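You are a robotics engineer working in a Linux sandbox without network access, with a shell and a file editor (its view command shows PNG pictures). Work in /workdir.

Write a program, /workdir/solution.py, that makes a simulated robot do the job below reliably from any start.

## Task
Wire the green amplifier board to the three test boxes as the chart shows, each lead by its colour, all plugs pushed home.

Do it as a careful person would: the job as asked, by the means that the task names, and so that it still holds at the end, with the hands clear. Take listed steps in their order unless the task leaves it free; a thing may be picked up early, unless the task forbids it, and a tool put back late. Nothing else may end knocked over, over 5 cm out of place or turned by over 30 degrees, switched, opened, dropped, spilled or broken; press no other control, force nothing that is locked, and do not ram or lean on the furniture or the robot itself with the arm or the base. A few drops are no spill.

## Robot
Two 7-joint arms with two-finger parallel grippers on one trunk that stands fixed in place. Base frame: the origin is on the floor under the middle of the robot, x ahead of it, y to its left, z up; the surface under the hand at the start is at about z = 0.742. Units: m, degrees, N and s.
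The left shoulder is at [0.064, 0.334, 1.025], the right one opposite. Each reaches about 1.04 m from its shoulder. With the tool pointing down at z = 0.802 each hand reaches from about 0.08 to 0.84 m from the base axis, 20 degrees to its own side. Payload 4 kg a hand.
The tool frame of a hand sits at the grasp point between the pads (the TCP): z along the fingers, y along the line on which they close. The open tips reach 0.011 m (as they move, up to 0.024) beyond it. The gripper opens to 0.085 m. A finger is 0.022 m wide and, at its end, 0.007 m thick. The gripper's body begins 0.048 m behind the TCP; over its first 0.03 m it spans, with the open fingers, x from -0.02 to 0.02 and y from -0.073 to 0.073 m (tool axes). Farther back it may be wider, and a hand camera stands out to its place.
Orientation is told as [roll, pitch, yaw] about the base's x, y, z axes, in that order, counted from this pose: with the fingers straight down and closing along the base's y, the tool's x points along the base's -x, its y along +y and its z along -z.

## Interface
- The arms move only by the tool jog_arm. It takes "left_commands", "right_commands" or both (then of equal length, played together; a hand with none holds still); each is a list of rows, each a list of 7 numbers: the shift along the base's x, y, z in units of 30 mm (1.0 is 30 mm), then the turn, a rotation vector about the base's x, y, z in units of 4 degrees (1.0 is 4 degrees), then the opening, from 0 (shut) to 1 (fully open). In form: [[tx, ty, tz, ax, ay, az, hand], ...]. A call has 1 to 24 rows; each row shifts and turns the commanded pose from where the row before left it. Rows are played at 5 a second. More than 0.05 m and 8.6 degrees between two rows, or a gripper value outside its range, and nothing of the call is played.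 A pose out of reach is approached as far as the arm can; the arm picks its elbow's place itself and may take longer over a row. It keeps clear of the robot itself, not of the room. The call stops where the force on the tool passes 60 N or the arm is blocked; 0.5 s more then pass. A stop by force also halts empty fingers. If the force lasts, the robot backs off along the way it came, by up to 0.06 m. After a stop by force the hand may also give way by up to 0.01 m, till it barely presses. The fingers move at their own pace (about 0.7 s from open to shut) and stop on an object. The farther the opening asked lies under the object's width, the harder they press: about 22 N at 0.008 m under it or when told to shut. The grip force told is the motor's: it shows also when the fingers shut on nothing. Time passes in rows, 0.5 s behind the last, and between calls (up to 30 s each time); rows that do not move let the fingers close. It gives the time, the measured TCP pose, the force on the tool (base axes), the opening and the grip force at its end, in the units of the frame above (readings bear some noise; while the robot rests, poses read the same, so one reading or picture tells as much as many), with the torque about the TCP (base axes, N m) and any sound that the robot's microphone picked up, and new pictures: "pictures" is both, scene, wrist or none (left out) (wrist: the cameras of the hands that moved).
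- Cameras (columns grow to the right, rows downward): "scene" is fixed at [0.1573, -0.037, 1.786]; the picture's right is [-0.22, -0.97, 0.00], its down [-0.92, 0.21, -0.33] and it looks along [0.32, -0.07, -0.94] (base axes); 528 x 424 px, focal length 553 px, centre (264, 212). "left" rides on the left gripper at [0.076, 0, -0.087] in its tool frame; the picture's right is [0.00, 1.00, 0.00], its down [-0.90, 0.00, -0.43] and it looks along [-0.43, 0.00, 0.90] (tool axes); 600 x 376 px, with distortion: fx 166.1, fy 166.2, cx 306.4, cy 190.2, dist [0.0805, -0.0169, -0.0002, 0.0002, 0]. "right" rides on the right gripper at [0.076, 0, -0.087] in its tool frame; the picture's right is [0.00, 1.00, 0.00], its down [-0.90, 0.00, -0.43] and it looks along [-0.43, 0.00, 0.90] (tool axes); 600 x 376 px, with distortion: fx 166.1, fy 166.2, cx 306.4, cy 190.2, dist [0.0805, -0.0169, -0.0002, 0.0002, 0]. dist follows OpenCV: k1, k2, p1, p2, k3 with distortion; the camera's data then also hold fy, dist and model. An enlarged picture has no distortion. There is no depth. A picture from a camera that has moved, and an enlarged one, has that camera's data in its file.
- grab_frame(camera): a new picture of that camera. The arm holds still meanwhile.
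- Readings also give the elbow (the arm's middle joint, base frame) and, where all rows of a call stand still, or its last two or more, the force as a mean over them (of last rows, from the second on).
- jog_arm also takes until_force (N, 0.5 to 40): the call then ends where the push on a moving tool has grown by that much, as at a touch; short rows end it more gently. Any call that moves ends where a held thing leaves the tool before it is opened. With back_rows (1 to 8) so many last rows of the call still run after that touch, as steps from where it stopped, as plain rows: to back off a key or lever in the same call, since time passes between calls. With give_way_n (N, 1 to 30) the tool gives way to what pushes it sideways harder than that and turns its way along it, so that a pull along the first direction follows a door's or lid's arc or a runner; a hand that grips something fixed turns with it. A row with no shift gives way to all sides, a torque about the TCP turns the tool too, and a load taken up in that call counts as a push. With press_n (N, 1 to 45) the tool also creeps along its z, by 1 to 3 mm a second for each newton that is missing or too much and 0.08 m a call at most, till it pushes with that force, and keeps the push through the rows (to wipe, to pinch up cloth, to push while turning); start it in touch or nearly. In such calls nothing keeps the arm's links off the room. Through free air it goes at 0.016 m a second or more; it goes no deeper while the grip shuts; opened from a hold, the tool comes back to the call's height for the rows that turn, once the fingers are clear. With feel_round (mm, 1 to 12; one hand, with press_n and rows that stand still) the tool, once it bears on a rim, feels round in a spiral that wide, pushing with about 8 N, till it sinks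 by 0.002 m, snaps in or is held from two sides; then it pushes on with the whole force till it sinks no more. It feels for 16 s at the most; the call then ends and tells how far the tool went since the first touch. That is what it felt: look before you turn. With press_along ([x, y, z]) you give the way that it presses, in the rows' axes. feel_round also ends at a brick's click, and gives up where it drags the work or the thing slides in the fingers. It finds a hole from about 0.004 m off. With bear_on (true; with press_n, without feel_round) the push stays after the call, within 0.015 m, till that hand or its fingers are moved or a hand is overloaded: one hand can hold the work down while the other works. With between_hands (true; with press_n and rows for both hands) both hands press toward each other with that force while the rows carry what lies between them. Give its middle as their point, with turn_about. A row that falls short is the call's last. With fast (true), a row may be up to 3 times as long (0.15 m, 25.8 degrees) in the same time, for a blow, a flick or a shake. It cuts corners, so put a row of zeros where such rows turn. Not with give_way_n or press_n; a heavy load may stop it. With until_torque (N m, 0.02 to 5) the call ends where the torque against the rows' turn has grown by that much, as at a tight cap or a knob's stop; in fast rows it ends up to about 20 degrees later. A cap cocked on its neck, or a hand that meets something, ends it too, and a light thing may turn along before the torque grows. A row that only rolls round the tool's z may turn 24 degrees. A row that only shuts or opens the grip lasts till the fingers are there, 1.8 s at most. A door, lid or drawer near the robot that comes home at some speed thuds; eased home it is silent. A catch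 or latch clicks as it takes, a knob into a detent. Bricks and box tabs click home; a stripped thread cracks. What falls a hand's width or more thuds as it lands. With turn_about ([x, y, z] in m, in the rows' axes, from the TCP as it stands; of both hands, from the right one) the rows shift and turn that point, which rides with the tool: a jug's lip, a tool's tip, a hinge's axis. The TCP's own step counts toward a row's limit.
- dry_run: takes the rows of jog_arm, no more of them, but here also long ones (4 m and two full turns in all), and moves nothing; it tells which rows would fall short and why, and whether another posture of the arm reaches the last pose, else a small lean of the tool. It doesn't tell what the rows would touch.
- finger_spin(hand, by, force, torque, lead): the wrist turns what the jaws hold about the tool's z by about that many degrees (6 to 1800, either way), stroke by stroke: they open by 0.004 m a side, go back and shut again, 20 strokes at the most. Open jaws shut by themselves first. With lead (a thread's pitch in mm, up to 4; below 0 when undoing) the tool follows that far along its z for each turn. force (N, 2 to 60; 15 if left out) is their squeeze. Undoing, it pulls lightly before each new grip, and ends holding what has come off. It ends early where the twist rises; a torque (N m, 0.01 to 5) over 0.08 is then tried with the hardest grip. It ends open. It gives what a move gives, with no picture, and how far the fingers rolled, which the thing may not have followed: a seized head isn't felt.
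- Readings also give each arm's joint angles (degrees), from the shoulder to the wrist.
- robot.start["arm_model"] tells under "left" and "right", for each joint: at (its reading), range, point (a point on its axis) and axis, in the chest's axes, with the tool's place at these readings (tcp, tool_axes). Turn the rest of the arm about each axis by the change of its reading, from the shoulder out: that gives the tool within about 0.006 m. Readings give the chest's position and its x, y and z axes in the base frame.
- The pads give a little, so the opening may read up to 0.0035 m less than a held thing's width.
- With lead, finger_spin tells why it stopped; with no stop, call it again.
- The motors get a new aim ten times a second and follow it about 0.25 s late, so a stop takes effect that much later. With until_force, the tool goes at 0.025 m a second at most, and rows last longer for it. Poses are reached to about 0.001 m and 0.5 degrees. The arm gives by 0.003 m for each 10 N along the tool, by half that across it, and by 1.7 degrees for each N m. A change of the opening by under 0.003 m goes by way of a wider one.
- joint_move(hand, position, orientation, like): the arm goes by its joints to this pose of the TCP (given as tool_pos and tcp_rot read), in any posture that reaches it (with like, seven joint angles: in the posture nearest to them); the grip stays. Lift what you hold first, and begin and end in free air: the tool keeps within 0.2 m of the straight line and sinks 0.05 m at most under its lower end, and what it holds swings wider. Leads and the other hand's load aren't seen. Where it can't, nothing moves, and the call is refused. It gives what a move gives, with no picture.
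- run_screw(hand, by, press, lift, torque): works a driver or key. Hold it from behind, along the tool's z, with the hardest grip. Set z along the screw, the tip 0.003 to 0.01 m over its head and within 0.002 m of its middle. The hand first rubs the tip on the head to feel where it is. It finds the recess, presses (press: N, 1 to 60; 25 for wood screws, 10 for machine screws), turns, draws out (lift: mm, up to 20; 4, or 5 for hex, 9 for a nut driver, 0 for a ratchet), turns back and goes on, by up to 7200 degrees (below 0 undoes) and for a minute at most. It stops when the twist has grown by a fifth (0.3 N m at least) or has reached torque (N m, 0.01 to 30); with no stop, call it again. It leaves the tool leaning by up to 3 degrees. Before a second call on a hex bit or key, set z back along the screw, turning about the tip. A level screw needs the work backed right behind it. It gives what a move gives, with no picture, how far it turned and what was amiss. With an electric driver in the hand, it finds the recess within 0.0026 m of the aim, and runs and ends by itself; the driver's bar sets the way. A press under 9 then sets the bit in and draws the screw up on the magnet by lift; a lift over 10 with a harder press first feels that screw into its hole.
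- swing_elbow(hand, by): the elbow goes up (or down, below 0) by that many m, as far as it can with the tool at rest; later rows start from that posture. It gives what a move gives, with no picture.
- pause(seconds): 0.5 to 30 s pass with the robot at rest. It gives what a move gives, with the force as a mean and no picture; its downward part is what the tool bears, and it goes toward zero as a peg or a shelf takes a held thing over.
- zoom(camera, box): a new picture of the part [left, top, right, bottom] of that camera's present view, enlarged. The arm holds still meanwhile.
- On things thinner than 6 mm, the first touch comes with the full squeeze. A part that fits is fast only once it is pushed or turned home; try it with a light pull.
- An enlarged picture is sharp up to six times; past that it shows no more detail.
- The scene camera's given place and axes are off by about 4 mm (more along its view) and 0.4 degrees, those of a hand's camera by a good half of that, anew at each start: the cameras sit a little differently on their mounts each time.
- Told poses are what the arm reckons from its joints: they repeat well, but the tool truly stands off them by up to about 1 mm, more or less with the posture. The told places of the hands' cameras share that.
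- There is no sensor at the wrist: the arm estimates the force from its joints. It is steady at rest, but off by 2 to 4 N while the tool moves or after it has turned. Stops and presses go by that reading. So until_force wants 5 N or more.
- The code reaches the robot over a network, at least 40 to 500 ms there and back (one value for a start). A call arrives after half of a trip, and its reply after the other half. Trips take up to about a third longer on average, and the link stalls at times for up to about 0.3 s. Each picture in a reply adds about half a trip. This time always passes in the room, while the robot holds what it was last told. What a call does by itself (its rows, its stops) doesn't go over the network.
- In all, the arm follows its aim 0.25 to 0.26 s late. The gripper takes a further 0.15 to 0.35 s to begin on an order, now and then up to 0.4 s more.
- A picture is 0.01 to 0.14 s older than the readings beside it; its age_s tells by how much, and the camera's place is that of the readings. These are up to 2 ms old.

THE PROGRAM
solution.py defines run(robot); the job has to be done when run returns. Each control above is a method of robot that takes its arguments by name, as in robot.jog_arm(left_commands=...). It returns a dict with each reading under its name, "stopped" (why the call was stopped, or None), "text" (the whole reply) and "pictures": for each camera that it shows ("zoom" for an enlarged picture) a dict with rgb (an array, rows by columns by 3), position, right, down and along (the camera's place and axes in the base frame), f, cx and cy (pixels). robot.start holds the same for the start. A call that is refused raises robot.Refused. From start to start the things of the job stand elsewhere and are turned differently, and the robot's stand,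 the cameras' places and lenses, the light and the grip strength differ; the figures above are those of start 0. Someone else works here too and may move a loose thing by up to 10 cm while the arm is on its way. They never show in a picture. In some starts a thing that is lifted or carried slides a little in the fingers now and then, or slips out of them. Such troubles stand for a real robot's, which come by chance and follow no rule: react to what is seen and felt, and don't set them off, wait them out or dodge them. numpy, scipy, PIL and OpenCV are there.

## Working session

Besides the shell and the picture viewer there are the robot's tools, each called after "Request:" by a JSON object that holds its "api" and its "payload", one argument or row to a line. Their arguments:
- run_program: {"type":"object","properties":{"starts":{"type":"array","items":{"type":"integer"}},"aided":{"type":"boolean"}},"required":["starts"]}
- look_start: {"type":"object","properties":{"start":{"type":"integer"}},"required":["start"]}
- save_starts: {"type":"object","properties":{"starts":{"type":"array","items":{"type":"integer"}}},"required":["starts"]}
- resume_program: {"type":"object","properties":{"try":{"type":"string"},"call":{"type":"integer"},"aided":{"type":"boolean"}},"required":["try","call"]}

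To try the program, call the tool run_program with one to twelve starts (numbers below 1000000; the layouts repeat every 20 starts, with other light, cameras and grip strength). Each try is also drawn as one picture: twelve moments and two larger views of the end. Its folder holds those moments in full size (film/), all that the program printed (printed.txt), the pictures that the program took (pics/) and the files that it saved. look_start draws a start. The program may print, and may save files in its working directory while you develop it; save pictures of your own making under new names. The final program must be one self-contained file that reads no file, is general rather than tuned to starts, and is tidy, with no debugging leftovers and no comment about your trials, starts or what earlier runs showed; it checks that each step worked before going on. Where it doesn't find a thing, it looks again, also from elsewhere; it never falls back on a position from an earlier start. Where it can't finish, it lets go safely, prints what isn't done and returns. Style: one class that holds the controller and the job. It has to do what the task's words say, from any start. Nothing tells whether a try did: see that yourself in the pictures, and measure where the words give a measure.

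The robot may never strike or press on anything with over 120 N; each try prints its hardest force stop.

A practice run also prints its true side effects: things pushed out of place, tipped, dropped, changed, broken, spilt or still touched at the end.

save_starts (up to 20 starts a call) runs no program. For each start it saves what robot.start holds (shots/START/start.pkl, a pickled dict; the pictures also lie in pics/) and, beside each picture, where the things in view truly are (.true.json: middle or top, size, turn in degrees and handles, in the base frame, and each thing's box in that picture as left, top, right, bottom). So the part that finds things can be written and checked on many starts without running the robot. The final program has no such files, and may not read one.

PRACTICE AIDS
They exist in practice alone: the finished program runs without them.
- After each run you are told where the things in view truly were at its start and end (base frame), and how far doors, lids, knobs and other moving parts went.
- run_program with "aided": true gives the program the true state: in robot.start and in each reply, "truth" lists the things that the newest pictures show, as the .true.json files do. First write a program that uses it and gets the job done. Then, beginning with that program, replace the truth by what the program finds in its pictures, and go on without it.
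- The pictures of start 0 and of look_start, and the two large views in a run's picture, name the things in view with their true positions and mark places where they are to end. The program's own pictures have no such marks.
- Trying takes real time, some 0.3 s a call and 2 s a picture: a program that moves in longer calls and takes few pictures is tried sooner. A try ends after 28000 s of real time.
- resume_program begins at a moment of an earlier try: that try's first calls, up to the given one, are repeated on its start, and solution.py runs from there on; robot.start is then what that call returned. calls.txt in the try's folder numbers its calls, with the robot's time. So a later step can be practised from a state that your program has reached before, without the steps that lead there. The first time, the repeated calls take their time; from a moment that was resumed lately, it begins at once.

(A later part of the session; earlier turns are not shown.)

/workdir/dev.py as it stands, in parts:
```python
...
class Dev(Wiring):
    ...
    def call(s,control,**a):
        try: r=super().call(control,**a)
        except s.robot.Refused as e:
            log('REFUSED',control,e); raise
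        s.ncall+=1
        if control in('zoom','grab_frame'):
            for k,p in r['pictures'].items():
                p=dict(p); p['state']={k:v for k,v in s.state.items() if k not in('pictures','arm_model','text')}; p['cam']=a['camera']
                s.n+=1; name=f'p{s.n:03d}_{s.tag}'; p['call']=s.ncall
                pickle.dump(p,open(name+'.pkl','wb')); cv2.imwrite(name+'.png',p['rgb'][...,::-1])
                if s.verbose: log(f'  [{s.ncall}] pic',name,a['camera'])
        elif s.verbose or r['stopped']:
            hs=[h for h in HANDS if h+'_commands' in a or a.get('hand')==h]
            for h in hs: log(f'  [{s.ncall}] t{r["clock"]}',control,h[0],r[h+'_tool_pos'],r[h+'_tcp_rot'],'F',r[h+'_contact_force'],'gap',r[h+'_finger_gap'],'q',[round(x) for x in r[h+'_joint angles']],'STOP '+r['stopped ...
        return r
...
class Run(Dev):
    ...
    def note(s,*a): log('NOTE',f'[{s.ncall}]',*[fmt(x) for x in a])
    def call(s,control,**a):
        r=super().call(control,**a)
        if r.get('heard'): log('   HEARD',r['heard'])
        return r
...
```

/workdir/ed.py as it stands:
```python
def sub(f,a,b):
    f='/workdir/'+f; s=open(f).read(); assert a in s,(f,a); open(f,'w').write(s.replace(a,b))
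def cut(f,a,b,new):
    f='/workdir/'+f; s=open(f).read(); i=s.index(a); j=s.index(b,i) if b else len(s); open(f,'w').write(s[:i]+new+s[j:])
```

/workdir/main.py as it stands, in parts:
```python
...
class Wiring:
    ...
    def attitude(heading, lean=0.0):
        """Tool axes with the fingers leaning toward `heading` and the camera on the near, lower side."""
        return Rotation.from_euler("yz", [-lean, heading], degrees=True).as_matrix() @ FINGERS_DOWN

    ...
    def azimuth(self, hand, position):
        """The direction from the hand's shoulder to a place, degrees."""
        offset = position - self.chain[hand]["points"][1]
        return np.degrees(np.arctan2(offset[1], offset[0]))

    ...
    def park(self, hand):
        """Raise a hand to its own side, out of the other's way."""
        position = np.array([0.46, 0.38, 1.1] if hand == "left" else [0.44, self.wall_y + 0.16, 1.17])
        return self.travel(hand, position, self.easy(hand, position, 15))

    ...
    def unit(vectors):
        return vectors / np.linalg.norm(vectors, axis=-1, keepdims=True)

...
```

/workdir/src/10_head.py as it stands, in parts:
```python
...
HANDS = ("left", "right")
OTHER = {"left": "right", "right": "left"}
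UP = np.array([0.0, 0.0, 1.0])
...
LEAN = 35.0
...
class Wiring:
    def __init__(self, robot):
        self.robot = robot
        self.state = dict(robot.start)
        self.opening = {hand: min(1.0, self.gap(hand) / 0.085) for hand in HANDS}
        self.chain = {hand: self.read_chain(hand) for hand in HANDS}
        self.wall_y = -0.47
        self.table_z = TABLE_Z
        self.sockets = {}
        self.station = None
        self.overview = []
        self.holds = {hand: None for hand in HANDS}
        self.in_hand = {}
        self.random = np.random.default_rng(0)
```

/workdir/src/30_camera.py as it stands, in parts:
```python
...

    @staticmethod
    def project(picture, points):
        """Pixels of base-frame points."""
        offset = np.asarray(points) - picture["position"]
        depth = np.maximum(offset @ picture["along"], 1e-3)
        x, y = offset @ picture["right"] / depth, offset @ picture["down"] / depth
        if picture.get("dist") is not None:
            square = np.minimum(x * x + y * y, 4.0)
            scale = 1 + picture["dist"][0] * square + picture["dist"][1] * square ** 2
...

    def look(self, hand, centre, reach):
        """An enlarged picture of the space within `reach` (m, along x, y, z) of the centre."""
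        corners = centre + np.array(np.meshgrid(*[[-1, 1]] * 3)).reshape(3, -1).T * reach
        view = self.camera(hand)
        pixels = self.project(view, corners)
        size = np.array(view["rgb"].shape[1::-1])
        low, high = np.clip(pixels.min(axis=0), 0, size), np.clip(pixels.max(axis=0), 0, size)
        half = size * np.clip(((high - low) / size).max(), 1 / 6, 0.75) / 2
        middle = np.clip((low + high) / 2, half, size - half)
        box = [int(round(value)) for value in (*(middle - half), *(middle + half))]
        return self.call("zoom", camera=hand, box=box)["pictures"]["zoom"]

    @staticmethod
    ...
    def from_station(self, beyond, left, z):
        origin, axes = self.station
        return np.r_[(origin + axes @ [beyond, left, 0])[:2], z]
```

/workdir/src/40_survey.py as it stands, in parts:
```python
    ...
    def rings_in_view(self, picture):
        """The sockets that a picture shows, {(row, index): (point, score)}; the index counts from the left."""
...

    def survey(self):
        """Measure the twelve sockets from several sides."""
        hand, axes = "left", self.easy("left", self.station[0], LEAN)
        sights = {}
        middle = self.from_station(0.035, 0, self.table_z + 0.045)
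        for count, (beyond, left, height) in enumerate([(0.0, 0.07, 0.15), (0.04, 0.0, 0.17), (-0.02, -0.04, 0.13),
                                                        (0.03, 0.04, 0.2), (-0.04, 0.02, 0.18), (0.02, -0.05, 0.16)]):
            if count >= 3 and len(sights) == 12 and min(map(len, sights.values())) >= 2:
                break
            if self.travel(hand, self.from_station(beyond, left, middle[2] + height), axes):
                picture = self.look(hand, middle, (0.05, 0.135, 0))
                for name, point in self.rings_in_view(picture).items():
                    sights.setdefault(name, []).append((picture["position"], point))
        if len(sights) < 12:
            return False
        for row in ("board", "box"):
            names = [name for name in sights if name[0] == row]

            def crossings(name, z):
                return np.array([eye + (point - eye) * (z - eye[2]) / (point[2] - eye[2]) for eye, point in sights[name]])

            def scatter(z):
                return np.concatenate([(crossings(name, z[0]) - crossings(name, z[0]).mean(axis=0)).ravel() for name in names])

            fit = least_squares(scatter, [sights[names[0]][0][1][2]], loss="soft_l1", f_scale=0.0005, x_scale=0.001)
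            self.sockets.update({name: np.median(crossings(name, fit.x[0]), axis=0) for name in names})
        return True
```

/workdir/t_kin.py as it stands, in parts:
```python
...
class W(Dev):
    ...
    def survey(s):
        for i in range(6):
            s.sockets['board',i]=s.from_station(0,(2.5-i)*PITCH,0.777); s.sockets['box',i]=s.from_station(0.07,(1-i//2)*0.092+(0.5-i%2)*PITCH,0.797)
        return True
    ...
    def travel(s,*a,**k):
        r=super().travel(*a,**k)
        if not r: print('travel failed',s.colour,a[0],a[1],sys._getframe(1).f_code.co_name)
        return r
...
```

```bash
cd /workdir && python3 - <<'E'
from ed import *
cut('src/40_survey.py','    def survey(self):',None,'''    def survey(self):
        """Measure the twelve sockets from several sides, and with them how the hands' cameras sit on their mounts."""
        middle = self.from_station(0.035, 0, self.table_z + 0.045)
        sights = []
        for hand in HANDS:
            self.park(OTHER[hand])
            for roll, lean, ahead, height in ((33, LEAN, 0.0, 0.14), (33, 0, 0.03, 0.17), (115, 0, 0.05, 0.17),
                                              (200, 0, 0.04, 0.15), (60, 20, 0.01, 0.19)):
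                axes = self.attitude(self.azimuth(hand, middle) + roll, lean)
                if self.travel(hand, middle + height * UP - ahead * self.unit(axes[:, 0] * (1, 1, 0)), axes):
                    picture = self.look(hand, middle, (0.05, 0.135, 0))
                    sights += [(hand, picture, *ring) for ring in self.rings_in_view(picture).items()]
        names = sorted({sight[2] for sight in sights})
        if len(names) < 12:
            return False
        first = np.array([np.median([sight[3] for sight in sights if sight[2] == name], axis=0) for name in names])
        leeway = np.tile([0.0025] * 3 + [0.004] * 3, 2)

        def places(values):
            return first + np.c_[values[14:].reshape(12, 2), np.repeat(values[12:14], 6)]

        def misfits(values):
            points, errors = places(values), [values[:12] / leeway, values[12:14] / 0.001]
            for hand, picture, name, point in sights:
                view = self.remounted(picture, values[6 * HANDS.index(hand):][:6])
                pixels = self.project(view, points[names.index(name)]) - self.project(picture, point)
                errors.append(pixels * np.linalg.norm(point - picture["position"]) / picture["f"] / 0.0012)
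            return np.concatenate(errors)

        values = least_squares(misfits, np.zeros(38), loss="soft_l1", x_scale=0.001, max_nfev=15).x
        self.note("calibration", values[:14] * 1000, len(sights), np.percentile(np.abs(misfits(values)[14:]) * 1.2, [50, 90, 100]))
        for hand, error in zip(HANDS, values[:12].reshape(2, 6)):
            self.mount[hand] = self.mount[hand] + error
        self.sockets = dict(zip(names, places(values)))
        return True

''')
sub('src/10_head.py','        self.sockets = {}\n','        self.sockets = {}\n        self.mount = {hand: np.zeros(6) for hand in HANDS}\n')
sub('src/30_camera.py','''        return self.call("zoom", camera=hand, box=box)["pictures"]["zoom"]
''','''        return self.remounted(self.call("zoom", camera=hand, box=box)["pictures"]["zoom"], self.mount[hand])
''')
sub('src/30_camera.py','''    def look(self''','''    @staticmethod
    def remounted(picture, error):
        """The picture with its camera shifted and turned by `error`, given in the camera's axes."""
        axes = np.array([picture["right"], picture["down"], picture["along"]]).T
        right, down, along = (axes @ cv2.Rodrigues(error[3:])[0]).T
        return dict(picture, position=picture["position"] + axes @ error[:3], right=right, down=down, along=along)

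    def look(self''')
sub('dev.py',"p=dict(p); p['state']","p=s.remounted(p,s.mount.get(a['camera'],np.zeros(6))); p['state']")
E
python3 build.py; sed -n 1,200p t_kin.py | head -60
```

```text
from dev import *
import json,glob
from t_lie import truth
class Kin:
    """kinematic stand-in for the robot"""
    class Refused(Exception): pass
    def __init__(s,n):
        s.start=pickle.load(open(f'/workdir/shots/{n}/start.pkl','rb')); s.m=Wiring(s); s.q={h:s.m.joints(h) for h in HANDS}; s.t=0; s.gaps={h:0.085 for h in HANDS}; s.worst={}; s.w=None; s.jm=0
    def reply(s):
        r={'stopped':None,'clock':round(s.t,1),'text':''}
        for h in HANDS:
            p,R=s.m.forward(h,s.q[h])[:2]
            r.update({h+'_tool_pos':p.round(4).tolist(),h+'_tcp_rot':Rotation.from_matrix(R@FINGERS_DOWN).as_euler('xyz',degrees=True).round(1).tolist(),h+'_joint angles':np.degrees(s.q[h]).tolist(),h+'_finger_gap':s.gaps[h],h+'_contact_force':[0,0,0],h+'_elbow':s.m.forward(h,s.q[h])[2][3]})
        return r
    def check(s):
        import inspect
        where='/'.join([f.function for f in inspect.stack(0) if f.function not in('check','jog_arm','joint_move','call','jog','shift','swing','travel','<module>','work','wire','sim','grip')][:2])
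        for h in HANDS:
            c=s.w.clearance(h,s.q[h],s.q[OTHER[h]]); sl=s.w.slack(h,s.q[h])
            for k,v in(('clear',c),('slack '+h,sl),('j6 '+h,abs(s.q[h][5]))):
                if v<s.worst.get((where,k),(9,))[0]: s.worst[where,k]=(v,s.w.colour,np.degrees(s.q[h]).round().astype(int).tolist())
    def jog_arm(s,**a):
        rows={h:a[h+'_commands'] for h in HANDS if h+'_commands' in a}; P={h:list(s.m.forward(h,s.q[h])[:2]) for h in rows}
        for i in range(len(list(rows.values())[0])):
            for h in rows:
                r=np.array(rows[h][i],float); P[h][0]=P[h][0]+r[:3]*0.03; P[h][1]=Rotation.from_rotvec(r[3:6]*4,degrees=True).as_matrix()@P[h][1]
                q=s.m.inverse(h,s.q[h],*P[h])
                if q is None: s.worst['UNREACH',h]=(-1,s.w.colour,P[h][0])
                else: s.q[h]=q
                s.gaps[h]=max(0.012,r[6]*0.085)
            s.t+=0.2
            if i%2==0: s.check()
        s.t+=0.9; return s.reply()
    def joint_move(s,hand,position,orientation,like):
        q0=s.q[hand]; q1=np.radians(like); s.t+=1.5+np.abs(q1-q0).max()*2.6; s.jm+=1
        for q in np.linspace(q0,q1,8): s.q[hand]=q; s.check()
        return s.reply()
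    def swing_elbow(s,hand,by):
        q=s.q[hand]; P=s.m.forward(hand,q)[:2]
        for _ in range(150):
            n=np.linalg.svd(s.m.forward(hand,q)[3])[2][-1]; z=s.m.forward(hand,q)[2][3][2]
            c=[s.m.inverse(hand,q+sg*0.04*n,*P) for sg in(1,-1)]; c=[x for x in c if x is not None and s.m.slack(hand,x)>0.05]
            b=max(c,key=lambda x:s.m.forward(hand,x)[2][3][2])
            if s.m.forward(hand,b)[2][3][2]<=z+2e-5: break
            q=b
        s.q[hand]=q; s.t+=2; return s.reply()
    def pause(s,seconds): s.t+=seconds; return s.reply()
class W(Dev):
    verbose=False; colour=''
    def look(s,hand,c,reach): s.robot.t+=0.5; return dict(position=s.camera(hand)['position'],hand=hand)
    def locate_station(s):
        s.station=(np.r_[s.B,0.777],np.eye(3)); s.wall_y=s.B[1]-0.4; return s.travel('left',(0.52,-0.05,1.0),s.attitude(0,12))
    def survey(s):
        for i in range(6):
            s.sockets['board',i]=s.from_station(0,(2.5-i)*PITCH,0.777); s.sockets['box',i]=s.from_station(0.07,(1-i//2)*0.092+(0.5-i%2)*PITCH,0.797)
        return True
    def lying_plugs(s,p,colour,c,reach):
        s.colour=colour
        return [pl for pl in s.P[colour] if (np.abs(pl.middle-c)[:2]<np.array(reach)+0.02).all()]
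    def likeness(s,*a): return None
```

Request:
{"api": "run_program", "payload": {
  "starts": [1,2,5,13],
  "aided": true
}}

```text
start 1: the program ran to its end; ended at 587 s after 250 calls; force stops 0; side effects: rig black lead b is still touched; picture: runs/012_start1/film.png
truly, at the start (base frame, m): red test lead middle [0.557, -0.318, 0.744]; red plug middle [0.461, -0.301, 0.747], turned 91.0 degrees; red plug middle [0.462, -0.337, 0.747], turned 91.0 degrees; black test lead middle [0.625, 0.192, 0.744]; black plug middle [0.544, 0.245, 0.747], turned 67.0 degrees; black plug middle [0.531, 0.212, 0.747], turned 67.0 degrees; yellow test lead middle [0.576, -0.403, 0.744]; yellow plug middle [0.482, -0.383, 0.747], turned 90.0 degrees; yellow plug middle [0.481, -0.419, 0.747], turned 89.0 degrees; green test lead middle [0.772, 0.1, 0.744]; green plug middle [0.677, 0.087, 0.747], turned 108.0 degrees; green plug middle [0.688, 0.053, 0.747], turned 108.0 degrees; blue test lead middle [0.538, 0.152, 0.744]; blue plug middle [0.442, 0.151, 0.747], turned 101.0 degrees; blue plug middle [0.449, 0.115, 0.747], turned 101.0 degrees; white test lead middle [0.653, -0.446, 0.744]
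truly, at the end (base frame, m): red test lead middle [0.624, -0.008, 0.817]; red plug middle [0.6, -0.063, 0.789], turned -10.0 degrees; red plug middle [0.67, -0.009, 0.816], turned -111.0 degrees; black test lead middle [0.519, 0.081, 1.102]; black plug middle [0.524, 0.1, 0.946], turned -72.0 degrees; black plug middle [0.506, 0.057, 1.175], turned -104.0 degrees; yellow test lead middle [0.661, -0.034, 0.857]; yellow plug middle [0.6, -0.025, 0.789], turned -10.0 degrees; yellow plug middle [0.67, -0.101, 0.809], turned -117.0 degrees; green test lead middle [0.772, 0.1, 0.744]; green plug middle [0.677, 0.087, 0.747], turned 108.0 degrees; green plug middle [0.688, 0.053, 0.747], turned 108.0 degrees; blue test lead middle [0.538, 0.152, 0.744]; blue plug middle [0.442, 0.151, 0.747], turned 101.0 degrees; blue plug middle [0.449, 0.115, 0.747], turned 101.0 degrees; white test lead middle [0.653, -0.446, 0.744]
red True 232.0
yellow True 381.0
black False 586.5

start 2: the program ran to its end; ended at 372 s after 190 calls; force stops 0; side effects: rig yellow lead a is still touched; rig yellow lead is still touched; picture: runs/012_start2/film.png
truly, at the start (base frame, m): red test lead middle [0.539, -0.259, 0.744]; red plug middle [0.445, -0.238, 0.747], turned 88.0 degrees; red plug middle [0.444, -0.274, 0.747], turned 88.0 degrees; black test lead middle [0.525, 0.322, 0.744]; black plug middle [0.435, 0.288, 0.747], turned 121.0 degrees; black plug middle [0.453, 0.258, 0.747], turned 121.0 degrees; yellow test lead middle [0.391, -0.265, 0.744]; yellow plug middle [0.307, -0.232, 0.747], turned 112.0 degrees; yellow plug middle [0.32, -0.265, 0.747], turned 112.0 degrees; green test lead middle [0.579, 0.144, 0.744]; green plug middle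 [0.482, 0.144, 0.747], turned 100.0 degrees; green plug middle [0.489, 0.109, 0.747], turned 100.0 degrees; blue test lead middle [0.448, 0.15, 0.744]; blue plug middle [0.367, 0.154, 0.747], turned 74.0 degrees; blue plug middle [0.356, 0.119, 0.747], turned 74.0 degrees; white test lead middle [0.56, -0.442, 0.744]
truly, at the end (base frame, m): red test lead middle [0.461, 0.041, 0.843]; red plug middle [0.45, -0.013, 0.789], turned -14.0 degrees; red plug middle [0.52, 0.041, 0.814], turned -99.0 degrees; black test lead middle [0.525, 0.322, 0.744]; black plug middle [0.435, 0.288, 0.747], turned 121.0 degrees; black plug middle [0.453, 0.258, 0.747], turned 121.0 degrees; yellow test lead middle [0.45, 0.126, 1.226]; yellow plug middle [0.462, 0.174, 1.183], turned -60.0 degrees; yellow plug middle [0.439, 0.101, 1.109], turned 91.0 degrees; green test lead middle [0.579, 0.144, 0.744]; green plug middle [0.482, 0.144, 0.747], turned 100.0 degrees; green plug middle [0.489, 0.109, 0.747], turned 100.0 degrees; blue test lead middle [0.448, 0.15, 0.744]; blue plug middle [0.367, 0.154, 0.747], turned 74.0 degrees; blue plug middle [0.356, 0.119, 0.747], turned 74.0 degrees; white test lead middle [0.56, -0.442, 0.744]
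red True 211.7
yellow False 371.7

start 5: the program ran to its end; ended at 552 s after 190 calls; force stops 1, the hardest at 60 N; side effects: none; picture: runs/012_start5/film.png
truly, at the start (base frame, m): red test lead middle [0.465, -0.31, 0.749]; red plug middle [0.402, -0.235, 0.747], turned -142.0 degrees; red plug middle [0.39, -0.26, 0.747], turned -121.0 degrees; black test lead middle [0.52, 0.203, 0.744]; black plug middle [0.424, 0.216, 0.747], turned 93.0 degrees; black plug middle [0.426, 0.18, 0.747], turned 93.0 degrees; yellow test lead middle [0.492, -0.391, 0.747]; yellow plug middle [0.408, -0.34, 0.748], turned -128.0 degrees; yellow plug middle [0.411, -0.364, 0.749], turned -96.0 degrees; green test lead middle [0.496, 0.025, 0.744]; green plug middle [0.416, 0.078, 0.748], turned 68.0 degrees; green plug middle [0.402, 0.044, 0.748], turned 68.0 degrees; blue test lead middle [0.706, 0.198, 0.744]; blue plug middle [0.61, 0.192, 0.747], turned 104.0 degrees; blue plug middle [0.619, 0.157, 0.747], turned 104.0 degrees; white test lead middle [0.687, -0.431, 0.744]
truly, at the end (base frame, m): red test lead middle [0.562, 0.046, 0.848]; red plug middle [0.618, 0.051, 0.809], turned 78.0 degrees; red plug middle [0.55, -0.013, 0.789], turned -172.0 degrees; black test lead middle [0.52, 0.203, 0.744]; black plug middle [0.424, 0.216, 0.747], turned 93.0 degrees; black plug middle [0.426, 0.18, 0.747], turned 93.0 degrees; yellow test lead middle [0.461, -0.421, 0.748]; yellow plug middle [0.438, -0.341, 0.748], turned 175.0 degrees; yellow plug middle [0.374, -0.377, 0.747], turned -122.0 degrees; green test lead middle [0.496, 0.025, 0.744]; green plug middle [0.416, 0.078, 0.748], turned 68.0 degrees; green plug middle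 [0.402, 0.044, 0.748], turned 68.0 degrees; blue test lead middle [0.706, 0.198, 0.744]; blue plug middle [0.61, 0.192, 0.747], turned 104.0 degrees; blue plug middle [0.619, 0.157, 0.747], turned 104.0 degrees; white test lead middle [0.687, -0.431, 0.744]
red True 209.1
yellow False 552.1

start 13: the program ran to its end; ended at 453 s after 219 calls; force stops 0; side effects: rig black lead a is still touched; rig black lead b is still touched; rig black lead is still touched; picture: runs/012_start13/film.png
truly, at the start (base frame, m): red test lead middle [0.497, -0.221, 0.744]; red plug middle [0.402, -0.197, 0.747], turned 93.0 degrees; red plug middle [0.404, -0.233, 0.747], turned 93.0 degrees; black test lead middle [0.707, 0.22, 0.744]; black plug middle [0.619, 0.26, 0.747], turned 76.0 degrees; black plug middle [0.611, 0.225, 0.747], turned 76.0 degrees; yellow test lead middle [0.516, -0.373, 0.75]; yellow plug middle [0.428, -0.337, 0.747], turned 79.0 degrees; yellow plug middle [0.421, -0.372, 0.747], turned 79.0 degrees; green test lead middle [0.487, 0.088, 0.744]; green plug middle [0.392, 0.102, 0.747], turned 92.0 degrees; green plug middle [0.393, 0.066, 0.747], turned 92.0 degrees; blue test lead middle [0.563, 0.151, 0.744]; blue plug middle [0.494, 0.218, 0.747], turned 56.0 degrees; blue plug middle [0.474, 0.188, 0.747], turned 56.0 degrees; white test lead middle [0.621, -0.356, 0.744]
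truly, at the end (base frame, m): red test lead middle [0.568, 0.028, 0.814]; red plug middle [0.549, -0.021, 0.789], turned -14.0 degrees; red plug middle [0.62, 0.041, 0.816], turned -123.0 degrees; black test lead middle [0.623, 0.114, 1.024]; black plug middle [0.638, 0.039, 0.911], turned -82.0 degrees; black plug middle [0.608, 0.198, 0.997], turned -57.0 degrees; yellow test lead middle [0.584, 0.017, 0.819]; yellow plug middle [0.62, -0.051, 0.809], turned 122.0 degrees; yellow plug middle [0.551, 0.017, 0.792], turned -25.0 degrees; green test lead middle [0.487, 0.088, 0.744]; green plug middle [0.392, 0.102, 0.747], turned 92.0 degrees; green plug middle [0.393, 0.066, 0.747], turned 92.0 degrees; blue test lead middle [0.563, 0.151, 0.744]; blue plug middle [0.494, 0.218, 0.747], turned 56.0 degrees; blue plug middle [0.474, 0.188, 0.747], turned 56.0 degrees; white test lead middle [0.621, -0.356, 0.744]
red True 202.6
yellow True 353.6
black False 453.1
```

```bash
cd /workdir; for s in 1 2 5 13; do echo "== $s"; grep -E "NOTE|HEARD|<< (held|find_h|take|pick|plug)|STOP|REFUSED" runs/012_start$s/log.txt | cut -c1-210 | grep -v "NOTE.*step" | head -75; done
```

```text
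== 1
NOTE [22] calibration [-1.323  -1.9383 -0.8716  1.5962 -2.4692  1.4338 -0.8469 -0.0055 -1.3669 -1.7599 -1.5738  5.187   0.6334  0.5752] 90 [0.3945 1.3374 4.5879]
<< pick True cpu 14.1
<< find_hanging Plug(0.67,[0.5175 0.1053 0.9482],[0.04  0.053 0.998]) cpu 3.5
<< held_plug Plug(0.74,[0.5195 0.1057 0.9462],[0.062 0.053 0.997]) cpu 0.8
<< take_hanging True cpu 4.4
<< find_hanging Plug(0.74,[0.5003 0.0829 0.9429],[0.372 0.011 0.928]) cpu 3.9
<< held_plug Plug(0.44,[0.503  0.0858 0.9404],[0.342 0.072 0.937]) cpu 0.6
<< take_hanging True cpu 4.6
NOTE [72] high [ 0.6708 -0.0087  0.7976] 0.8464
NOTE [75] low [ 0.671  -0.0081  0.7976] 0.8486
<< held_plug Plug(0.65,[ 0.6683 -0.0101  0.8402],[-0.089 -0.001  0.996]) cpu 0.6
NOTE [75] socket [ 0.6706 -0.009   0.7982] tip [ 0.6712 -0.0101  0.8083]
NOTE [77] depth 0.0063
NOTE [78] pressed 0.0113 None clock: 199.4
NOTE [82] stands 0.2939 [-0.0002  0.0001 -0.0016]
<< plug_in home cpu 1.0
NOTE [83] RESULT red box home
NOTE [86] high [ 0.6005 -0.0632  0.7776] 0.9498
NOTE [89] low [ 0.6003 -0.0631  0.7776] 0.9160
<< held_plug Plug(0.58,[ 0.6004 -0.0623  0.8196],[-0.074  0.011  0.997]) cpu 0.6
NOTE [89] socket [ 0.6006 -0.0632  0.7775] tip [ 0.6027 -0.0627  0.7877]
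NOTE [91] depth 0.0055
   HEARD snap
NOTE [92] pressed 0.0170 snap clock: 224.4
NOTE [96] stands 0.5544 [ 0.      0.0001 -0.0004]
<< plug_in home cpu 1.0
NOTE [97] RESULT red board home
<< pick True cpu 10.1
<< find_hanging Plug(0.62,[0.5163 0.1056 0.95  ],[0.042 0.05  0.998]) cpu 3.6
<< held_plug Plug(0.72,[0.5194 0.1065 0.9478],[0.076 0.052 0.996]) cpu 0.6
<< take_hanging True cpu 4.2
<< find_hanging Plug(0.70,[0.4947 0.0782 0.945 ],[0.382 0.002 0.924]) cpu 3.9
<< held_plug Plug(0.73,[0.4962 0.0789 0.9443],[0.266 0.056 0.962]) cpu 0.6
<< take_hanging True cpu 4.5
NOTE [137] high [ 0.6708 -0.1004  0.7976] 0.8425
NOTE [140] low [ 0.671  -0.1002  0.7976] 0.8333
<< held_plug Plug(0.65,[ 0.6707 -0.1001  0.8393],[0.016 0.035 0.999]) cpu 0.6
NOTE [140] socket [ 0.6707 -0.1005  0.7979] tip [ 0.6702 -0.1012  0.8073]
NOTE [142] depth 0.0065
   HEARD snap
NOTE [143] pressed 0.0178 snap clock: 350.2
NOTE [147] stands 0.4925 [-0.0002  0.0001 -0.0016]
<< plug_in home cpu 1.1
NOTE [148] RESULT yellow box home
NOTE [151] high [ 0.6005 -0.0252  0.7776] 0.9488
NOTE [154] low [ 0.6004 -0.025   0.7776] 0.9066
<< held_plug Plug(0.59,[ 0.6012 -0.0248  0.8197],[ 0.062 -0.005  0.998]) cpu 0.8
NOTE [154] socket [ 0.6005 -0.0251  0.7775] tip [ 0.5993 -0.0247  0.7878]
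NOTE [156] depth 0.0070
   HEARD snap
NOTE [157] pressed 0.0182 snap clock: 373.8
NOTE [161] stands 0.5598 [-0.     -0.0001 -0.0003]
<< plug_in home cpu 1.1
NOTE [162] RESULT yellow board home
<< pick True cpu 21.8
<< find_hanging Plug(0.76,[0.5151 0.102  0.9531],[0.072 0.045 0.996]) cpu 3.5
<< held_plug Plug(0.70,[0.515  0.1048 0.9517],[0.084 0.089 0.992]) cpu 0.6
<< take_hanging True cpu 4.2
<< find_hanging Plug(0.37,[0.5135 0.1002 0.949 ],[ 0.38  -0.312  0.871]) cpu 3.6
<< held_plug None cpu 0.6
<< take_hanging False cpu 4.2
<< find_hanging Plug(0.67,[0.5204 0.097  0.9499],[ 0.359 -0.313  0.879]) cpu 3.1
<< held_plug None cpu 0.6
<< take_hanging False cpu 3.7
<< find_hanging Plug(0.68,[0.5205 0.0961 0.9492],[ 0.35  -0.312  0.883]) cpu 3.1
<< held_plug None cpu 0.6
<< take_hanging False cpu 3.7
<< find_hanging Plug(0.68,[0.5211 0.0965 0.9493],[ 0.366 -0.311  0.877]) cpu 3.9
<< held_plug None cpu 0.6
<< take_hanging False cpu 4.5
<< find_hanging Plug(0.68,[0.5207 0.0963 0.9493],[ 0.373 -0.304  0.877]) cpu 3.4
<< held_plug None cpu 0.8
<< take_hanging False cpu 4.3
== 2
NOTE [28] calibration [ 1.7215  1.6011 -2.8212 -1.2527 -0.5873  2.5047  2.0858 -4.2244 -3.8804  0.2221  3.8336 -7.6618  0.4139  0.3007] 116 [0.1749 0.4928 0.7415]
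<< pick True cpu 15.7
<< find_hanging Plug(0.75,[0.5177 0.1517 0.9468],[0.024 0.057 0.998]) cpu 3.8
<< held_plug Plug(0.79,[0.5179 0.1513 0.9465],[0.039 0.058 0.998]) cpu 0.6
<< take_hanging True cpu 4.5
<< find_hanging Plug(0.68,[0.5039 0.1339 0.9437],[0.374 0.032 0.927]) cpu 3.9
<< held_plug Plug(0.44,[0.5052 0.1362 0.942 ],[0.33  0.077 0.941]) cpu 0.6
<< take_hanging True cpu 4.5
NOTE [78] high [0.5203 0.0416 0.7973] 0.8792
NOTE [81] low [0.5199 0.0416 0.7973] 0.9058
<< held_plug Plug(0.70,[0.5193 0.0423 0.8395],[-0.065  0.054  0.996]) cpu 0.6
NOTE [81] socket [0.5201 0.0417 0.7972] tip [0.5213 0.0405 0.8076]
NOTE [83] depth 0.0069
NOTE [84] pressed 0.0129 None clock: 181.8
NOTE [88] stands 0.3173 [-0.0001  0.     -0.0018]
<< plug_in home cpu 0.9
NOTE [89] RESULT red box home
NOTE [92] high [ 0.4505 -0.0127  0.7774] 0.9562
NOTE [95] low [ 0.4509 -0.0125  0.7774] 0.9404
<< held_plug Plug(0.63,[ 0.4524 -0.0122  0.8185],[ 0.032 -0.007  0.999]) cpu 0.6
NOTE [95] socket [ 0.4504 -0.0126  0.7777] tip [ 0.4514 -0.012   0.7865]
NOTE [97] depth 0.0063
   HEARD snap
NOTE [98] pressed 0.0189 snap clock: 204.9
NOTE [102] stands 0.5688 [ 0.      0.0003 -0.0005]
<< plug_in home cpu 0.9
NOTE [103] RESULT red board home
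<< pick True cpu 12.5
<< find_hanging Plug(0.62,[0.5386 0.1421 0.965 ],[ 0.247 -0.376  0.893]) cpu 3.6
<< held_plug Plug(0.28,[0.5488 0.1432 0.958 ],[ 0.205 -0.348  0.915]) cpu 0.6
<< take_hanging True cpu 4.2
<< find_hanging None cpu 1.0
<< take_hanging False cpu 1.0
<< find_hanging None cpu 1.1
<< take_hanging False cpu 1.1
<< find_hanging None cpu 1.2
<< take_hanging False cpu 1.2
<< find_hanging None cpu 1.4
<< take_hanging False cpu 1.4
<< find_hanging None cpu 0.9
<< take_hanging False cpu 0.9
== 5
NOTE [26] calibration [ 2.3097 -0.1222 -6.9613 -0.014   4.1065  0.4388  0.649  -2.2618 -2.8039  1.9888  0.5736  0.3832  0.2912  0.1676] 116 [0.1903 0.488  0.9393]
<< pick True cpu 11.7
<< find_hanging Plug(0.69,[0.5172 0.1502 0.9534],[ 0.041 -0.009  0.999]) cpu 3.6
<< held_plug Plug(0.76,[0.5183 0.1518 0.9526],[ 0.052 -0.012  0.999]) cpu 0.6
<< take_hanging True cpu 4.3
<< find_hanging Plug(0.74,[0.502  0.1356 0.9449],[0.312 0.111 0.943]) cpu 3.9
<< held_plug Plug(0.80,[0.5027 0.1364 0.9441],[0.259 0.153 0.954]) cpu 0.9
<< take_hanging True cpu 4.8
NOTE [76] high [0.6184 0.0519 0.7972] 0.8712
NOTE [79] low [0.6185 0.0522 0.7972] 0.8800
<< held_plug Plug(0.69,[0.6186 0.0535 0.8381],[-0.009  0.007  1.   ]) cpu 0.7
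NOTE [79] socket [0.6184 0.0518 0.7974] tip [0.6189 0.0533 0.8061]
NOTE [81] depth 0.0070
   HEARD snap
NOTE [82] pressed 0.0177 snap clock: 179.6
NOTE [86] stands 0.5200 [-0.0002  0.0001 -0.0011]
<< plug_in home cpu 1.0
NOTE [87] RESULT red box home
NOTE [90] high [ 0.5503 -0.0114  0.7773] 0.9493
NOTE [93] low [ 0.5511 -0.0115  0.7773] 0.9248
<< held_plug Plug(0.61,[ 0.5499 -0.0112  0.8183],[-0.002 -0.001  1.   ]) cpu 0.5
NOTE [93] socket [ 0.5499 -0.0114  0.7782] tip [ 0.55   -0.0112  0.7863]
NOTE [95] depth 0.0069
   HEARD snap
NOTE [96] pressed 0.0182 snap clock: 201.7
NOTE [100] stands 0.5634 [-0.     -0.0001 -0.0005]
<< plug_in home cpu 0.8
NOTE [101] RESULT red board home
  [111] t239.9 jog_arm r [0.4498, -0.3691, 0.779] [-0.5, 0.8, 173.0] F [0.6, -1.0, -0.7] gap 0.0 q [-7, 35, -1, 117, 1, 26, -2] STOP stopped in row 3 (right hand): the force on the tool passed its limit at 60 N
<< pick True cpu 10.2
NOTE [113] LOST right
<< pick False cpu 10.2
<< pick False cpu 10.3
<< pick False cpu 11.4
<< pick False cpu 11.0
<< pick False cpu 10.7
<< pick False cpu 10.9
<< pick False cpu 10.9
== 13
NOTE [26] calibration [ 1.1248  0.3222 -0.684  -2.4125  0.3516 -0.6251  0.9798 -1.1551 -2.3711  1.2115  2.7438  1.1045  0.7445  0.9241] 118 [0.3029 0.7726 1.4682]
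<< pick True cpu 14.2
<< find_hanging Plug(0.71,[0.5194 0.1468 0.9481],[0.222 0.039 0.974]) cpu 3.9
<< held_plug Plug(0.65,[0.5282 0.1483 0.9479],[0.221 0.029 0.975]) cpu 0.6
<< take_hanging True cpu 4.6
<< find_hanging Plug(0.74,[0.4884 0.1215 0.9493],[ 0.362 -0.143  0.921]) cpu 3.6
<< held_plug Plug(0.38,[0.491  0.1231 0.9476],[ 0.322 -0.117  0.939]) cpu 0.7
<< take_hanging True cpu 4.4
NOTE [76] high [0.6201 0.041  0.7979] 0.8599
NOTE [79] low [0.6199 0.0412 0.7979] 0.8651
<< held_plug Plug(0.43,[0.6201 0.0432 0.8381],[-0.018  0.048  0.999]) cpu 0.6
NOTE [79] socket [0.62  0.041 0.798] tip [0.6207 0.0416 0.8061]
NOTE [81] depth 0.0070
NOTE [82] pressed 0.0124 None clock: 175.8
NOTE [86] stands 0.3090 [-0.0003  0.0001 -0.002 ]
<< plug_in home cpu 1.0
NOTE [87] RESULT red box home
NOTE [90] high [ 0.5499 -0.0213  0.7777] 0.9441
NOTE [93] low [ 0.5508 -0.0216  0.7777] 0.9213
<< held_plug Plug(0.58,[ 0.5488 -0.0213  0.8204],[-0.024  0.004  1.   ]) cpu 0.5
NOTE [93] socket [ 0.5494 -0.0213  0.7787] tip [ 0.5496 -0.0215  0.7885]
NOTE [95] depth 0.0063
   HEARD snap
NOTE [96] pressed 0.0175 snap clock: 196.7
NOTE [100] stands 0.5490 [ 0.      0.     -0.0004]
<< plug_in home cpu 0.8
NOTE [101] RESULT red board home
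<< pick True cpu 12.5
<< find_hanging Plug(0.64,[0.5235 0.141  0.9497],[ 0.027 -0.01   1.   ]) cpu 3.2
<< held_plug Plug(0.74,[0.5334 0.1421 0.9491],[ 0.056 -0.017  0.998]) cpu 0.6
<< take_hanging True cpu 3.9
  [125] t264.0 jog_arm l [0.4801, 0.1421, 1.1173] [-0.7, -26.0, 11.1] F [-1.0, 0.8, 0.3] gap 0.0117 q [18, 7, -21, 92, 24, 65, 124] STOP stopped in row 9 (right hand): the held thing left the tool; the commande
  [125] t264.0 jog_arm r [0.4955, -0.0379, 1.0732] [-0.3, 25.2, -112.9] F [0.7, -2.6, -4.0] gap 0.0 q [4, 18, -28, 87, -8, 57, 42] STOP stopped in row 9 (right hand): the held thing left the tool; the commanded
<< find_hanging Plug(0.37,[0.4957 0.1886 0.934 ],[ 0.011 -0.107  0.994]) cpu 3.5
<< held_plug None cpu 0.9
<< take_hanging False cpu 4.4
<< find_hanging Plug(0.69,[0.4875 0.169  0.9439],[-0.019 -0.208  0.978]) cpu 3.9
<< held_plug Plug(0.76,[0.4883 0.1691 0.9442],[-0.025 -0.19   0.982]) cpu 0.6
<< take_hanging True cpu 4.6
NOTE [153] high [ 0.6202 -0.0507  0.7979] 0.8515
NOTE [156] low [ 0.6203 -0.0504  0.7979] 0.8488
<< held_plug Plug(0.69,[ 0.6211 -0.05    0.8391],[0.004 0.001 1.   ]) cpu 0.6
NOTE [156] socket [ 0.6201 -0.0508  0.7982] tip [ 0.621  -0.05    0.8071]
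NOTE [158] depth 0.0077
   HEARD snap
NOTE [159] pressed 0.0185 snap clock: 328.1
NOTE [163] stands 0.4861 [-0.      0.     -0.0014]
<< plug_in home cpu 1.1
NOTE [164] RESULT yellow box home
NOTE [167] high [0.5515 0.0167 0.7777] 0.9426
NOTE [170] low [0.5518 0.0164 0.7777] 0.9043
<< held_plug Plug(0.50,[0.5487 0.017  0.8202],[-0.054  0.01   0.998]) cpu 0.9
NOTE [170] socket [0.5513 0.0166 0.7781] tip [0.5504 0.0167 0.7882]
NOTE [172] depth 0.0063
NOTE [173] pressed 0.0149 None clock: 347.0
NOTE [177] stands 0.5108 [-0.      0.0001  0.0035]
<< plug_in home cpu 1.4
NOTE [178] RESULT yellow board home
<< pick True cpu 22.4
<< find_hanging Plug(0.78,[0.5104 0.1485 0.9533],[ 0.095 -0.002  0.996]) cpu 3.4
<< held_plug Plug(0.72,[0.5106 0.1501 0.9526],[0.101 0.014 0.995]) cpu 1.0
<< take_hanging True cpu 4.4
<< find_hanging Plug(0.69,[0.5148 0.1326 0.955 ],[ 0.505 -0.302  0.809]) cpu 3.4
<< held_plug Plug(0.28,[0.516  0.1263 0.9549],[ 0.421 -0.306  0.854]) cpu 0.6
<< take_hanging True cpu 4.2
NOTE [219] high [0.6196 0.0022 0.7979] 0.3651
<< plug_in unseen cpu 0.0
NOTE [219] RESULT black box unseen
```

```bash
cd /workdir && sed -n '/>> pick \[yellow 0\]/,/>> pick \[yellow 2\]/p' runs/012_start5/log.txt | cut -c1-330; echo; grep -A14 "NOTE \[77\] depth" runs/012_start1/log.txt | cut -c1-200;  grep -B3 -A8 "NOTE \[172\] depth" runs/012_start13/log.txt | cut -c1-200; ls runs/012_start5 | grep png | head -40
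```

```text
>> pick [yellow 0] [101]
<< lying_plugs [] cpu 0.0
<< lying_plugs [] cpu 0.0
<< lying_plugs [] cpu 0.0
<< lying_plugs [] cpu 1.3
<< lying_plugs [Plug(0.54,[ 0.4114 -0.3417  0.748 ],[ 0.794 -0.608  0.   ]) Plug(0.49,[ 0.4147 -0.3645  0.748 ],[ 0.993 -0.119  0.   ])] cpu 2.3
<< lying_plugs [] cpu 0.9
<< spot_lead Plug(0.54,[ 0.4114 -0.3417  0.748 ],[ 0.794 -0.608  0.   ]) cpu 4.5
  [102] t216.9 jog_arm l [0.4592, 0.3806, 1.0997] [-0.1, -15.1, 39.7] F [3.6, 2.4, 0.4] gap 0.024 q [-3, 4, -3, 95, 10, 70, 138] 
  [103] t219.4 jog_arm r [0.4112, -0.3416, 0.9072] [-0.1, 0.0, 31.6] F [0.8, -0.5, 1.3] gap 0.02 q [5, 16, 9, 116, -3, 48, -143] 
  [104] pic p032_yel_pick right
      truth [([0.408, -0.34, 0.748], 89, -128.0), ([0.411, -0.364, 0.749], 95, -96.0)]
<< lying_plugs [Plug(0.52,[ 0.411  -0.3412  0.748 ],[ 0.8 -0.6  0. ]) Plug(0.51,[ 0.415  -0.3639  0.748 ],[ 0.992 -0.126  0.   ])] cpu 1.7
  [105] t231.5 joint_move r [0.4509, -0.3683, 0.8926] [0.0, -0.1, 172.8] F [-2.6, -0.6, 3.7] gap 0.02 q [-7, 22, -1, 110, 1, 48, -2] 
  [106] t232.8 jog_arm r [0.4511, -0.3688, 0.8224] [0.0, -0.1, 172.8] F [-1.3, -0.1, 2.5] gap 0.02 q [-7, 30, -1, 114, 1, 35, -2] 
  [107] pic p033_yel_pick right
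      truth [([0.408, -0.34, 0.748], 89, -128.0), ([0.411, -0.364, 0.749], 95, -96.0)]
<< lying_plugs [Plug(0.48,[ 0.4131 -0.3641  0.748 ],[ 0.992 -0.123  0.   ])] cpu 1.7
  [108] t236.0 jog_arm r [0.4484, -0.3683, 0.7854] [0.0, -0.1, 172.8] F [-1.8, -2.0, 3.6] gap 0.02 q [-6, 35, -1, 116, 1, 29, -2] 
  [109] t237.5 jog_arm r [0.4489, -0.3684, 0.7659] [0.0, -0.1, 172.8] F [0.6, 2.6, 0.1] gap 0.02 q [-6, 37, -1, 117, 1, 26, -2] 
  [110] t238.8 jog_arm r [0.449, -0.3684, 0.7664] [-0.3, 0.3, 172.8] F [1.6, 2.2, 1.9] gap 0.0029 q [-7, 37, -1, 117, 1, 25, -2] 
  [111] t239.9 jog_arm r [0.4498, -0.3691, 0.779] [-0.5, 0.8, 173.0] F [0.6, -1.0, -0.7] gap 0.0 q [-7, 35, -1, 117, 1, 26, -2] STOP stopped in row 3 (right hand): the force on the tool passed its limit at 60 N (the readings are from after the stop); the commanded pose is now the measured one
  [112] t242.8 jog_arm r [0.4483, -0.3688, 1.0396] [-0.1, 0.9, 173.0] F [0.5, 1.5, -1.1] gap 0.0 q [-7, 12, -1, 95, 0, 73, -1] 
  [113] t244.9 jog_arm r [0.4506, -0.3219, 1.2412] [-0.1, 24.4, -145.3] F [1.7, 2.0, -0.4] gap 0.0 q [-13, -2, 0, 77, -18, 88, 46] 
<< pick True cpu 10.2
NOTE [113] LOST right
NOTE [113] step yellow {'left': None, 'right': None}
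>> pick [yellow 1] [113]
<< lying_plugs [] cpu 0.0
<< lying_plugs [] cpu 0.0
<< lying_plugs [] cpu 0.0
<< lying_plugs [] cpu 1.3
<< lying_plugs [Plug(0.54,[ 0.4114 -0.3417  0.748 ],[ 0.794 -0.608  0.   ]) Plug(0.49,[ 0.4147 -0.3645  0.748 ],[ 0.993 -0.118  0.   ])] cpu 2.3
<< lying_plugs [] cpu 1.3
<< spot_lead Plug(0.54,[ 0.4114 -0.3417  0.748 ],[ 0.794 -0.608  0.   ]) cpu 5.0
  [114] t250.8 jog_arm l [0.46, 0.3804, 1.1004] [0.0, -15.1, 39.7] F [3.3, 3.2, -0.5] gap 0.0 q [-3, 4, -3, 95, 10, 70, 138] 
  [115] t261.3 joint_move r [0.4119, -0.3415, 0.9076] [0.1, -0.1, 32.0] F [2.2, 1.9, -1.7] gap 0.0 q [-4, 16, -2, 116, 0, 48, -146] 
  [116] pic p034_yel_pick right
      truth [([0.438, -0.341, 0.748], 90, 175.0), ([0.374, -0.377, 0.747], 90, -122.0)]
<< lying_plugs [Plug(0.55,[ 0.4374 -0.3439  0.748 ],[-0.088 -0.996  0.   ]) Plug(0.53,[ 0.3769 -0.3783  0.748 ],[ 0.861 -0.509  0.   ])] cpu 1.8
  [117] t267.8 jog_arm r [0.4379, -0.3339, 0.8927] [0.0, 10.2, 85.0] F [1.0, 2.1, -1.5] gap 0.0 q [1, 23, -9, 111, 18, 50, -116] 
  [118] t269.0 jog_arm r [0.4376, -0.3343, 0.8234] [-0.1, 10.0, 84.8] F [2.4, 3.0, 0.1] gap 0.0 q [1, 30, -8, 116, 22, 38, -122] 
  [119] pic p035_yel_pick right
      truth [([0.438, -0.341, 0.748], 90, 175.0), ([0.374, -0.377, 0.747], 90, -122.0)]
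<< lying_plugs [Plug(0.58,[ 0.4371 -0.3438  0.748 ],[-0.082 -0.997  0.   ])] cpu 1.3
  [120] t271.8 jog_arm r [0.4391, -0.3306, 0.788] [-0.1, 10.0, 84.8] F [1.1, 3.2, -0.5] gap 0.0 q [4, 35, -5, 117, 24, 32, -124] 
  [121] t273.3 jog_arm r [0.4379, -0.3302, 0.77] [-0.1, 10.0, 84.8] F [-1.5, -1.9, 0.3] gap 0.0 q [5, 37, -4, 118, 25, 29, -126] 
  [122] t279.0 jog_arm r [0.4382, -0.33, 0.7703] [-0.2, 9.9, 84.8] F [-0.7, -1.9, -0.4] gap 0.0 q [5, 37, -4, 118, 25, 29, -126] 
  [123] t284.6 jog_arm r [0.4382, -0.3301, 0.7703] [-0.2, 10.0, 84.8] F [-0.6, -1.9, -0.5] gap 0.0 q [5, 37, -4, 118, 25, 29, -126] 
  [124] t286.3 jog_arm r [0.4384, -0.3299, 0.9211] [0.0, 9.8, 85.0] F [1.5, 0.1, 1.1] gap 0.0 q [-1, 20, -11, 109, 16, 55, -114] 
<< pick False cpu 10.2
NOTE [124] step yellow {'left': None, 'right': None}
>> pick [yellow 2] [124]

NOTE [77] depth 0.0063
  [78] t199.4 jog_arm r [0.662, -0.0166, 0.8358] [-6.7, -40.9, 65.5] F [-5.5, 0.0, 18.2] gap 0.0116 q [1, 50, -25, 93, -45, 10, -87] 
NOTE [78] pressed 0.0113 None clock: 199.4
left_tool_pos: [0.6313, 0.1467, 0.9418]
left_tcp_rot: [-0.2, -35.1, 14.7]
left_contact_force: [-2.2, -0.7, 0.0]
left_mean force: [-2.08, -0.85, -0.06]
left_wrist_torque: [0.23, -0.18, 0.0
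  [79] t200.4 jog_arm r [0.6619, -0.0163, 0.8357] [-6.9, -40.6, 65.1] F [-1.9, 1.0, 11.7] gap 0.0116 q [2, 50, -25, 93, -46, 10, -87] 
  [80] t203.2 jog_arm r [0.662, -0.0163, 0.8357] [-6.7, -40.7, 65.0] F [-1.6, -0.8, 1.5] gap 0.0241 q [2, 50, -25, 93, -46, 10, -87] 
  [81] t204.9 jog_arm r [0.6421, -0.0445, 0.8654] [-6.3, -40.3, 64.7] F [-0.8, 1.4, -0.4] gap 0.0241 q [-1, 45, -25, 98, -46, 13, -87] 
  [82] pic p026_red_plug_in right
      truth [([0.64, 0.149, 0.919], 0, 6.0), ([0.67, -0.009, 0.816], 0, -111.0)]
NOTE [82] stands 0.2939 [-0.0002  0.0001 -0.0016]
  [83] t207.1 jog_arm r [0.6421, -0.0439, 0.9653] [-6.3, -40.2, 64.7] F [-1.3, 0.6, -1.5] gap 0.0241 q [7, 33, -12, 92, -41, 29, -101] 
NOTE [170] socket [0.5513 0.0166 0.7781] tip [0.5504 0.0167 0.7882]
  [171] t342.8 jog_arm l [0.5343, 0.0172, 0.8299] [-0.7, -36.6, 0.2] F [0.4, 0.1, -1.0] gap 0.0117 q [48, 39, 1, 111, 84, 25, 56] 
  [172] t344.8 jog_arm l [0.5342, 0.0176, 0.8208] [-0.9, -36.8, 0.3] F [0.7, 0.2, 6.1] gap 0.0117 q [48, 40, 2, 111, 88, 24, 52] 
NOTE [172] depth 0.0063
  [173] t347.0 jog_arm l [0.5345, 0.0172, 0.812] [-1.1, -37.2, 0.5] F [-4.8, 2.0, 18.7] gap 0.0117 q [49, 42, 3, 112, 92, 24, 47] 
NOTE [173] pressed 0.0149 None clock: 347.0
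left_tool_pos: [0.5345, 0.0172, 0.812]
left_tcp_rot: [-1.1, -37.2, 0.5]
left_contact_force: [-4.8, 2.0, 18.7]
left_mean force: [-3.72, 1.76, 13.35]
left_wrist_torque: [0.0, -0.18, -0.04]

film.png
p001__locate_station.png
p002__survey.png
p003__survey.png
p004__survey.png
p005__survey.png
p006__survey.png
p007__survey.png
p008__survey.png
p009__survey.png
p010__survey.png
p011__survey.png
p012_red_look_over.png
p013_red_look_over.png
p014_red_look_over.png
p015_red_look_over.png
p016_red_look_over.png
p017_red_look_over.png
p018_red_pick.png
p019_red_pick.png
p020_red_find_hanging.png
p021_red_find_hanging.png
p022_red_take_hanging.png
p023_red_find_hanging.png
p024_red_find_hanging.png
p025_red_take_hanging.png
p026_red_plug_in.png
p027_red_plug_in.png
p028_red_plug_in.png
p029_red_plug_in.png
p030_red_plug_in.png
p031_red_plug_in.png
p032_yel_pick.png
p033_yel_pick.png
p034_yel_pick.png
p035_yel_pick.png
p036_yel_pick.png
p037_yel_pick.png
p038_yel_pick.png
p039_yel_pick.png
```

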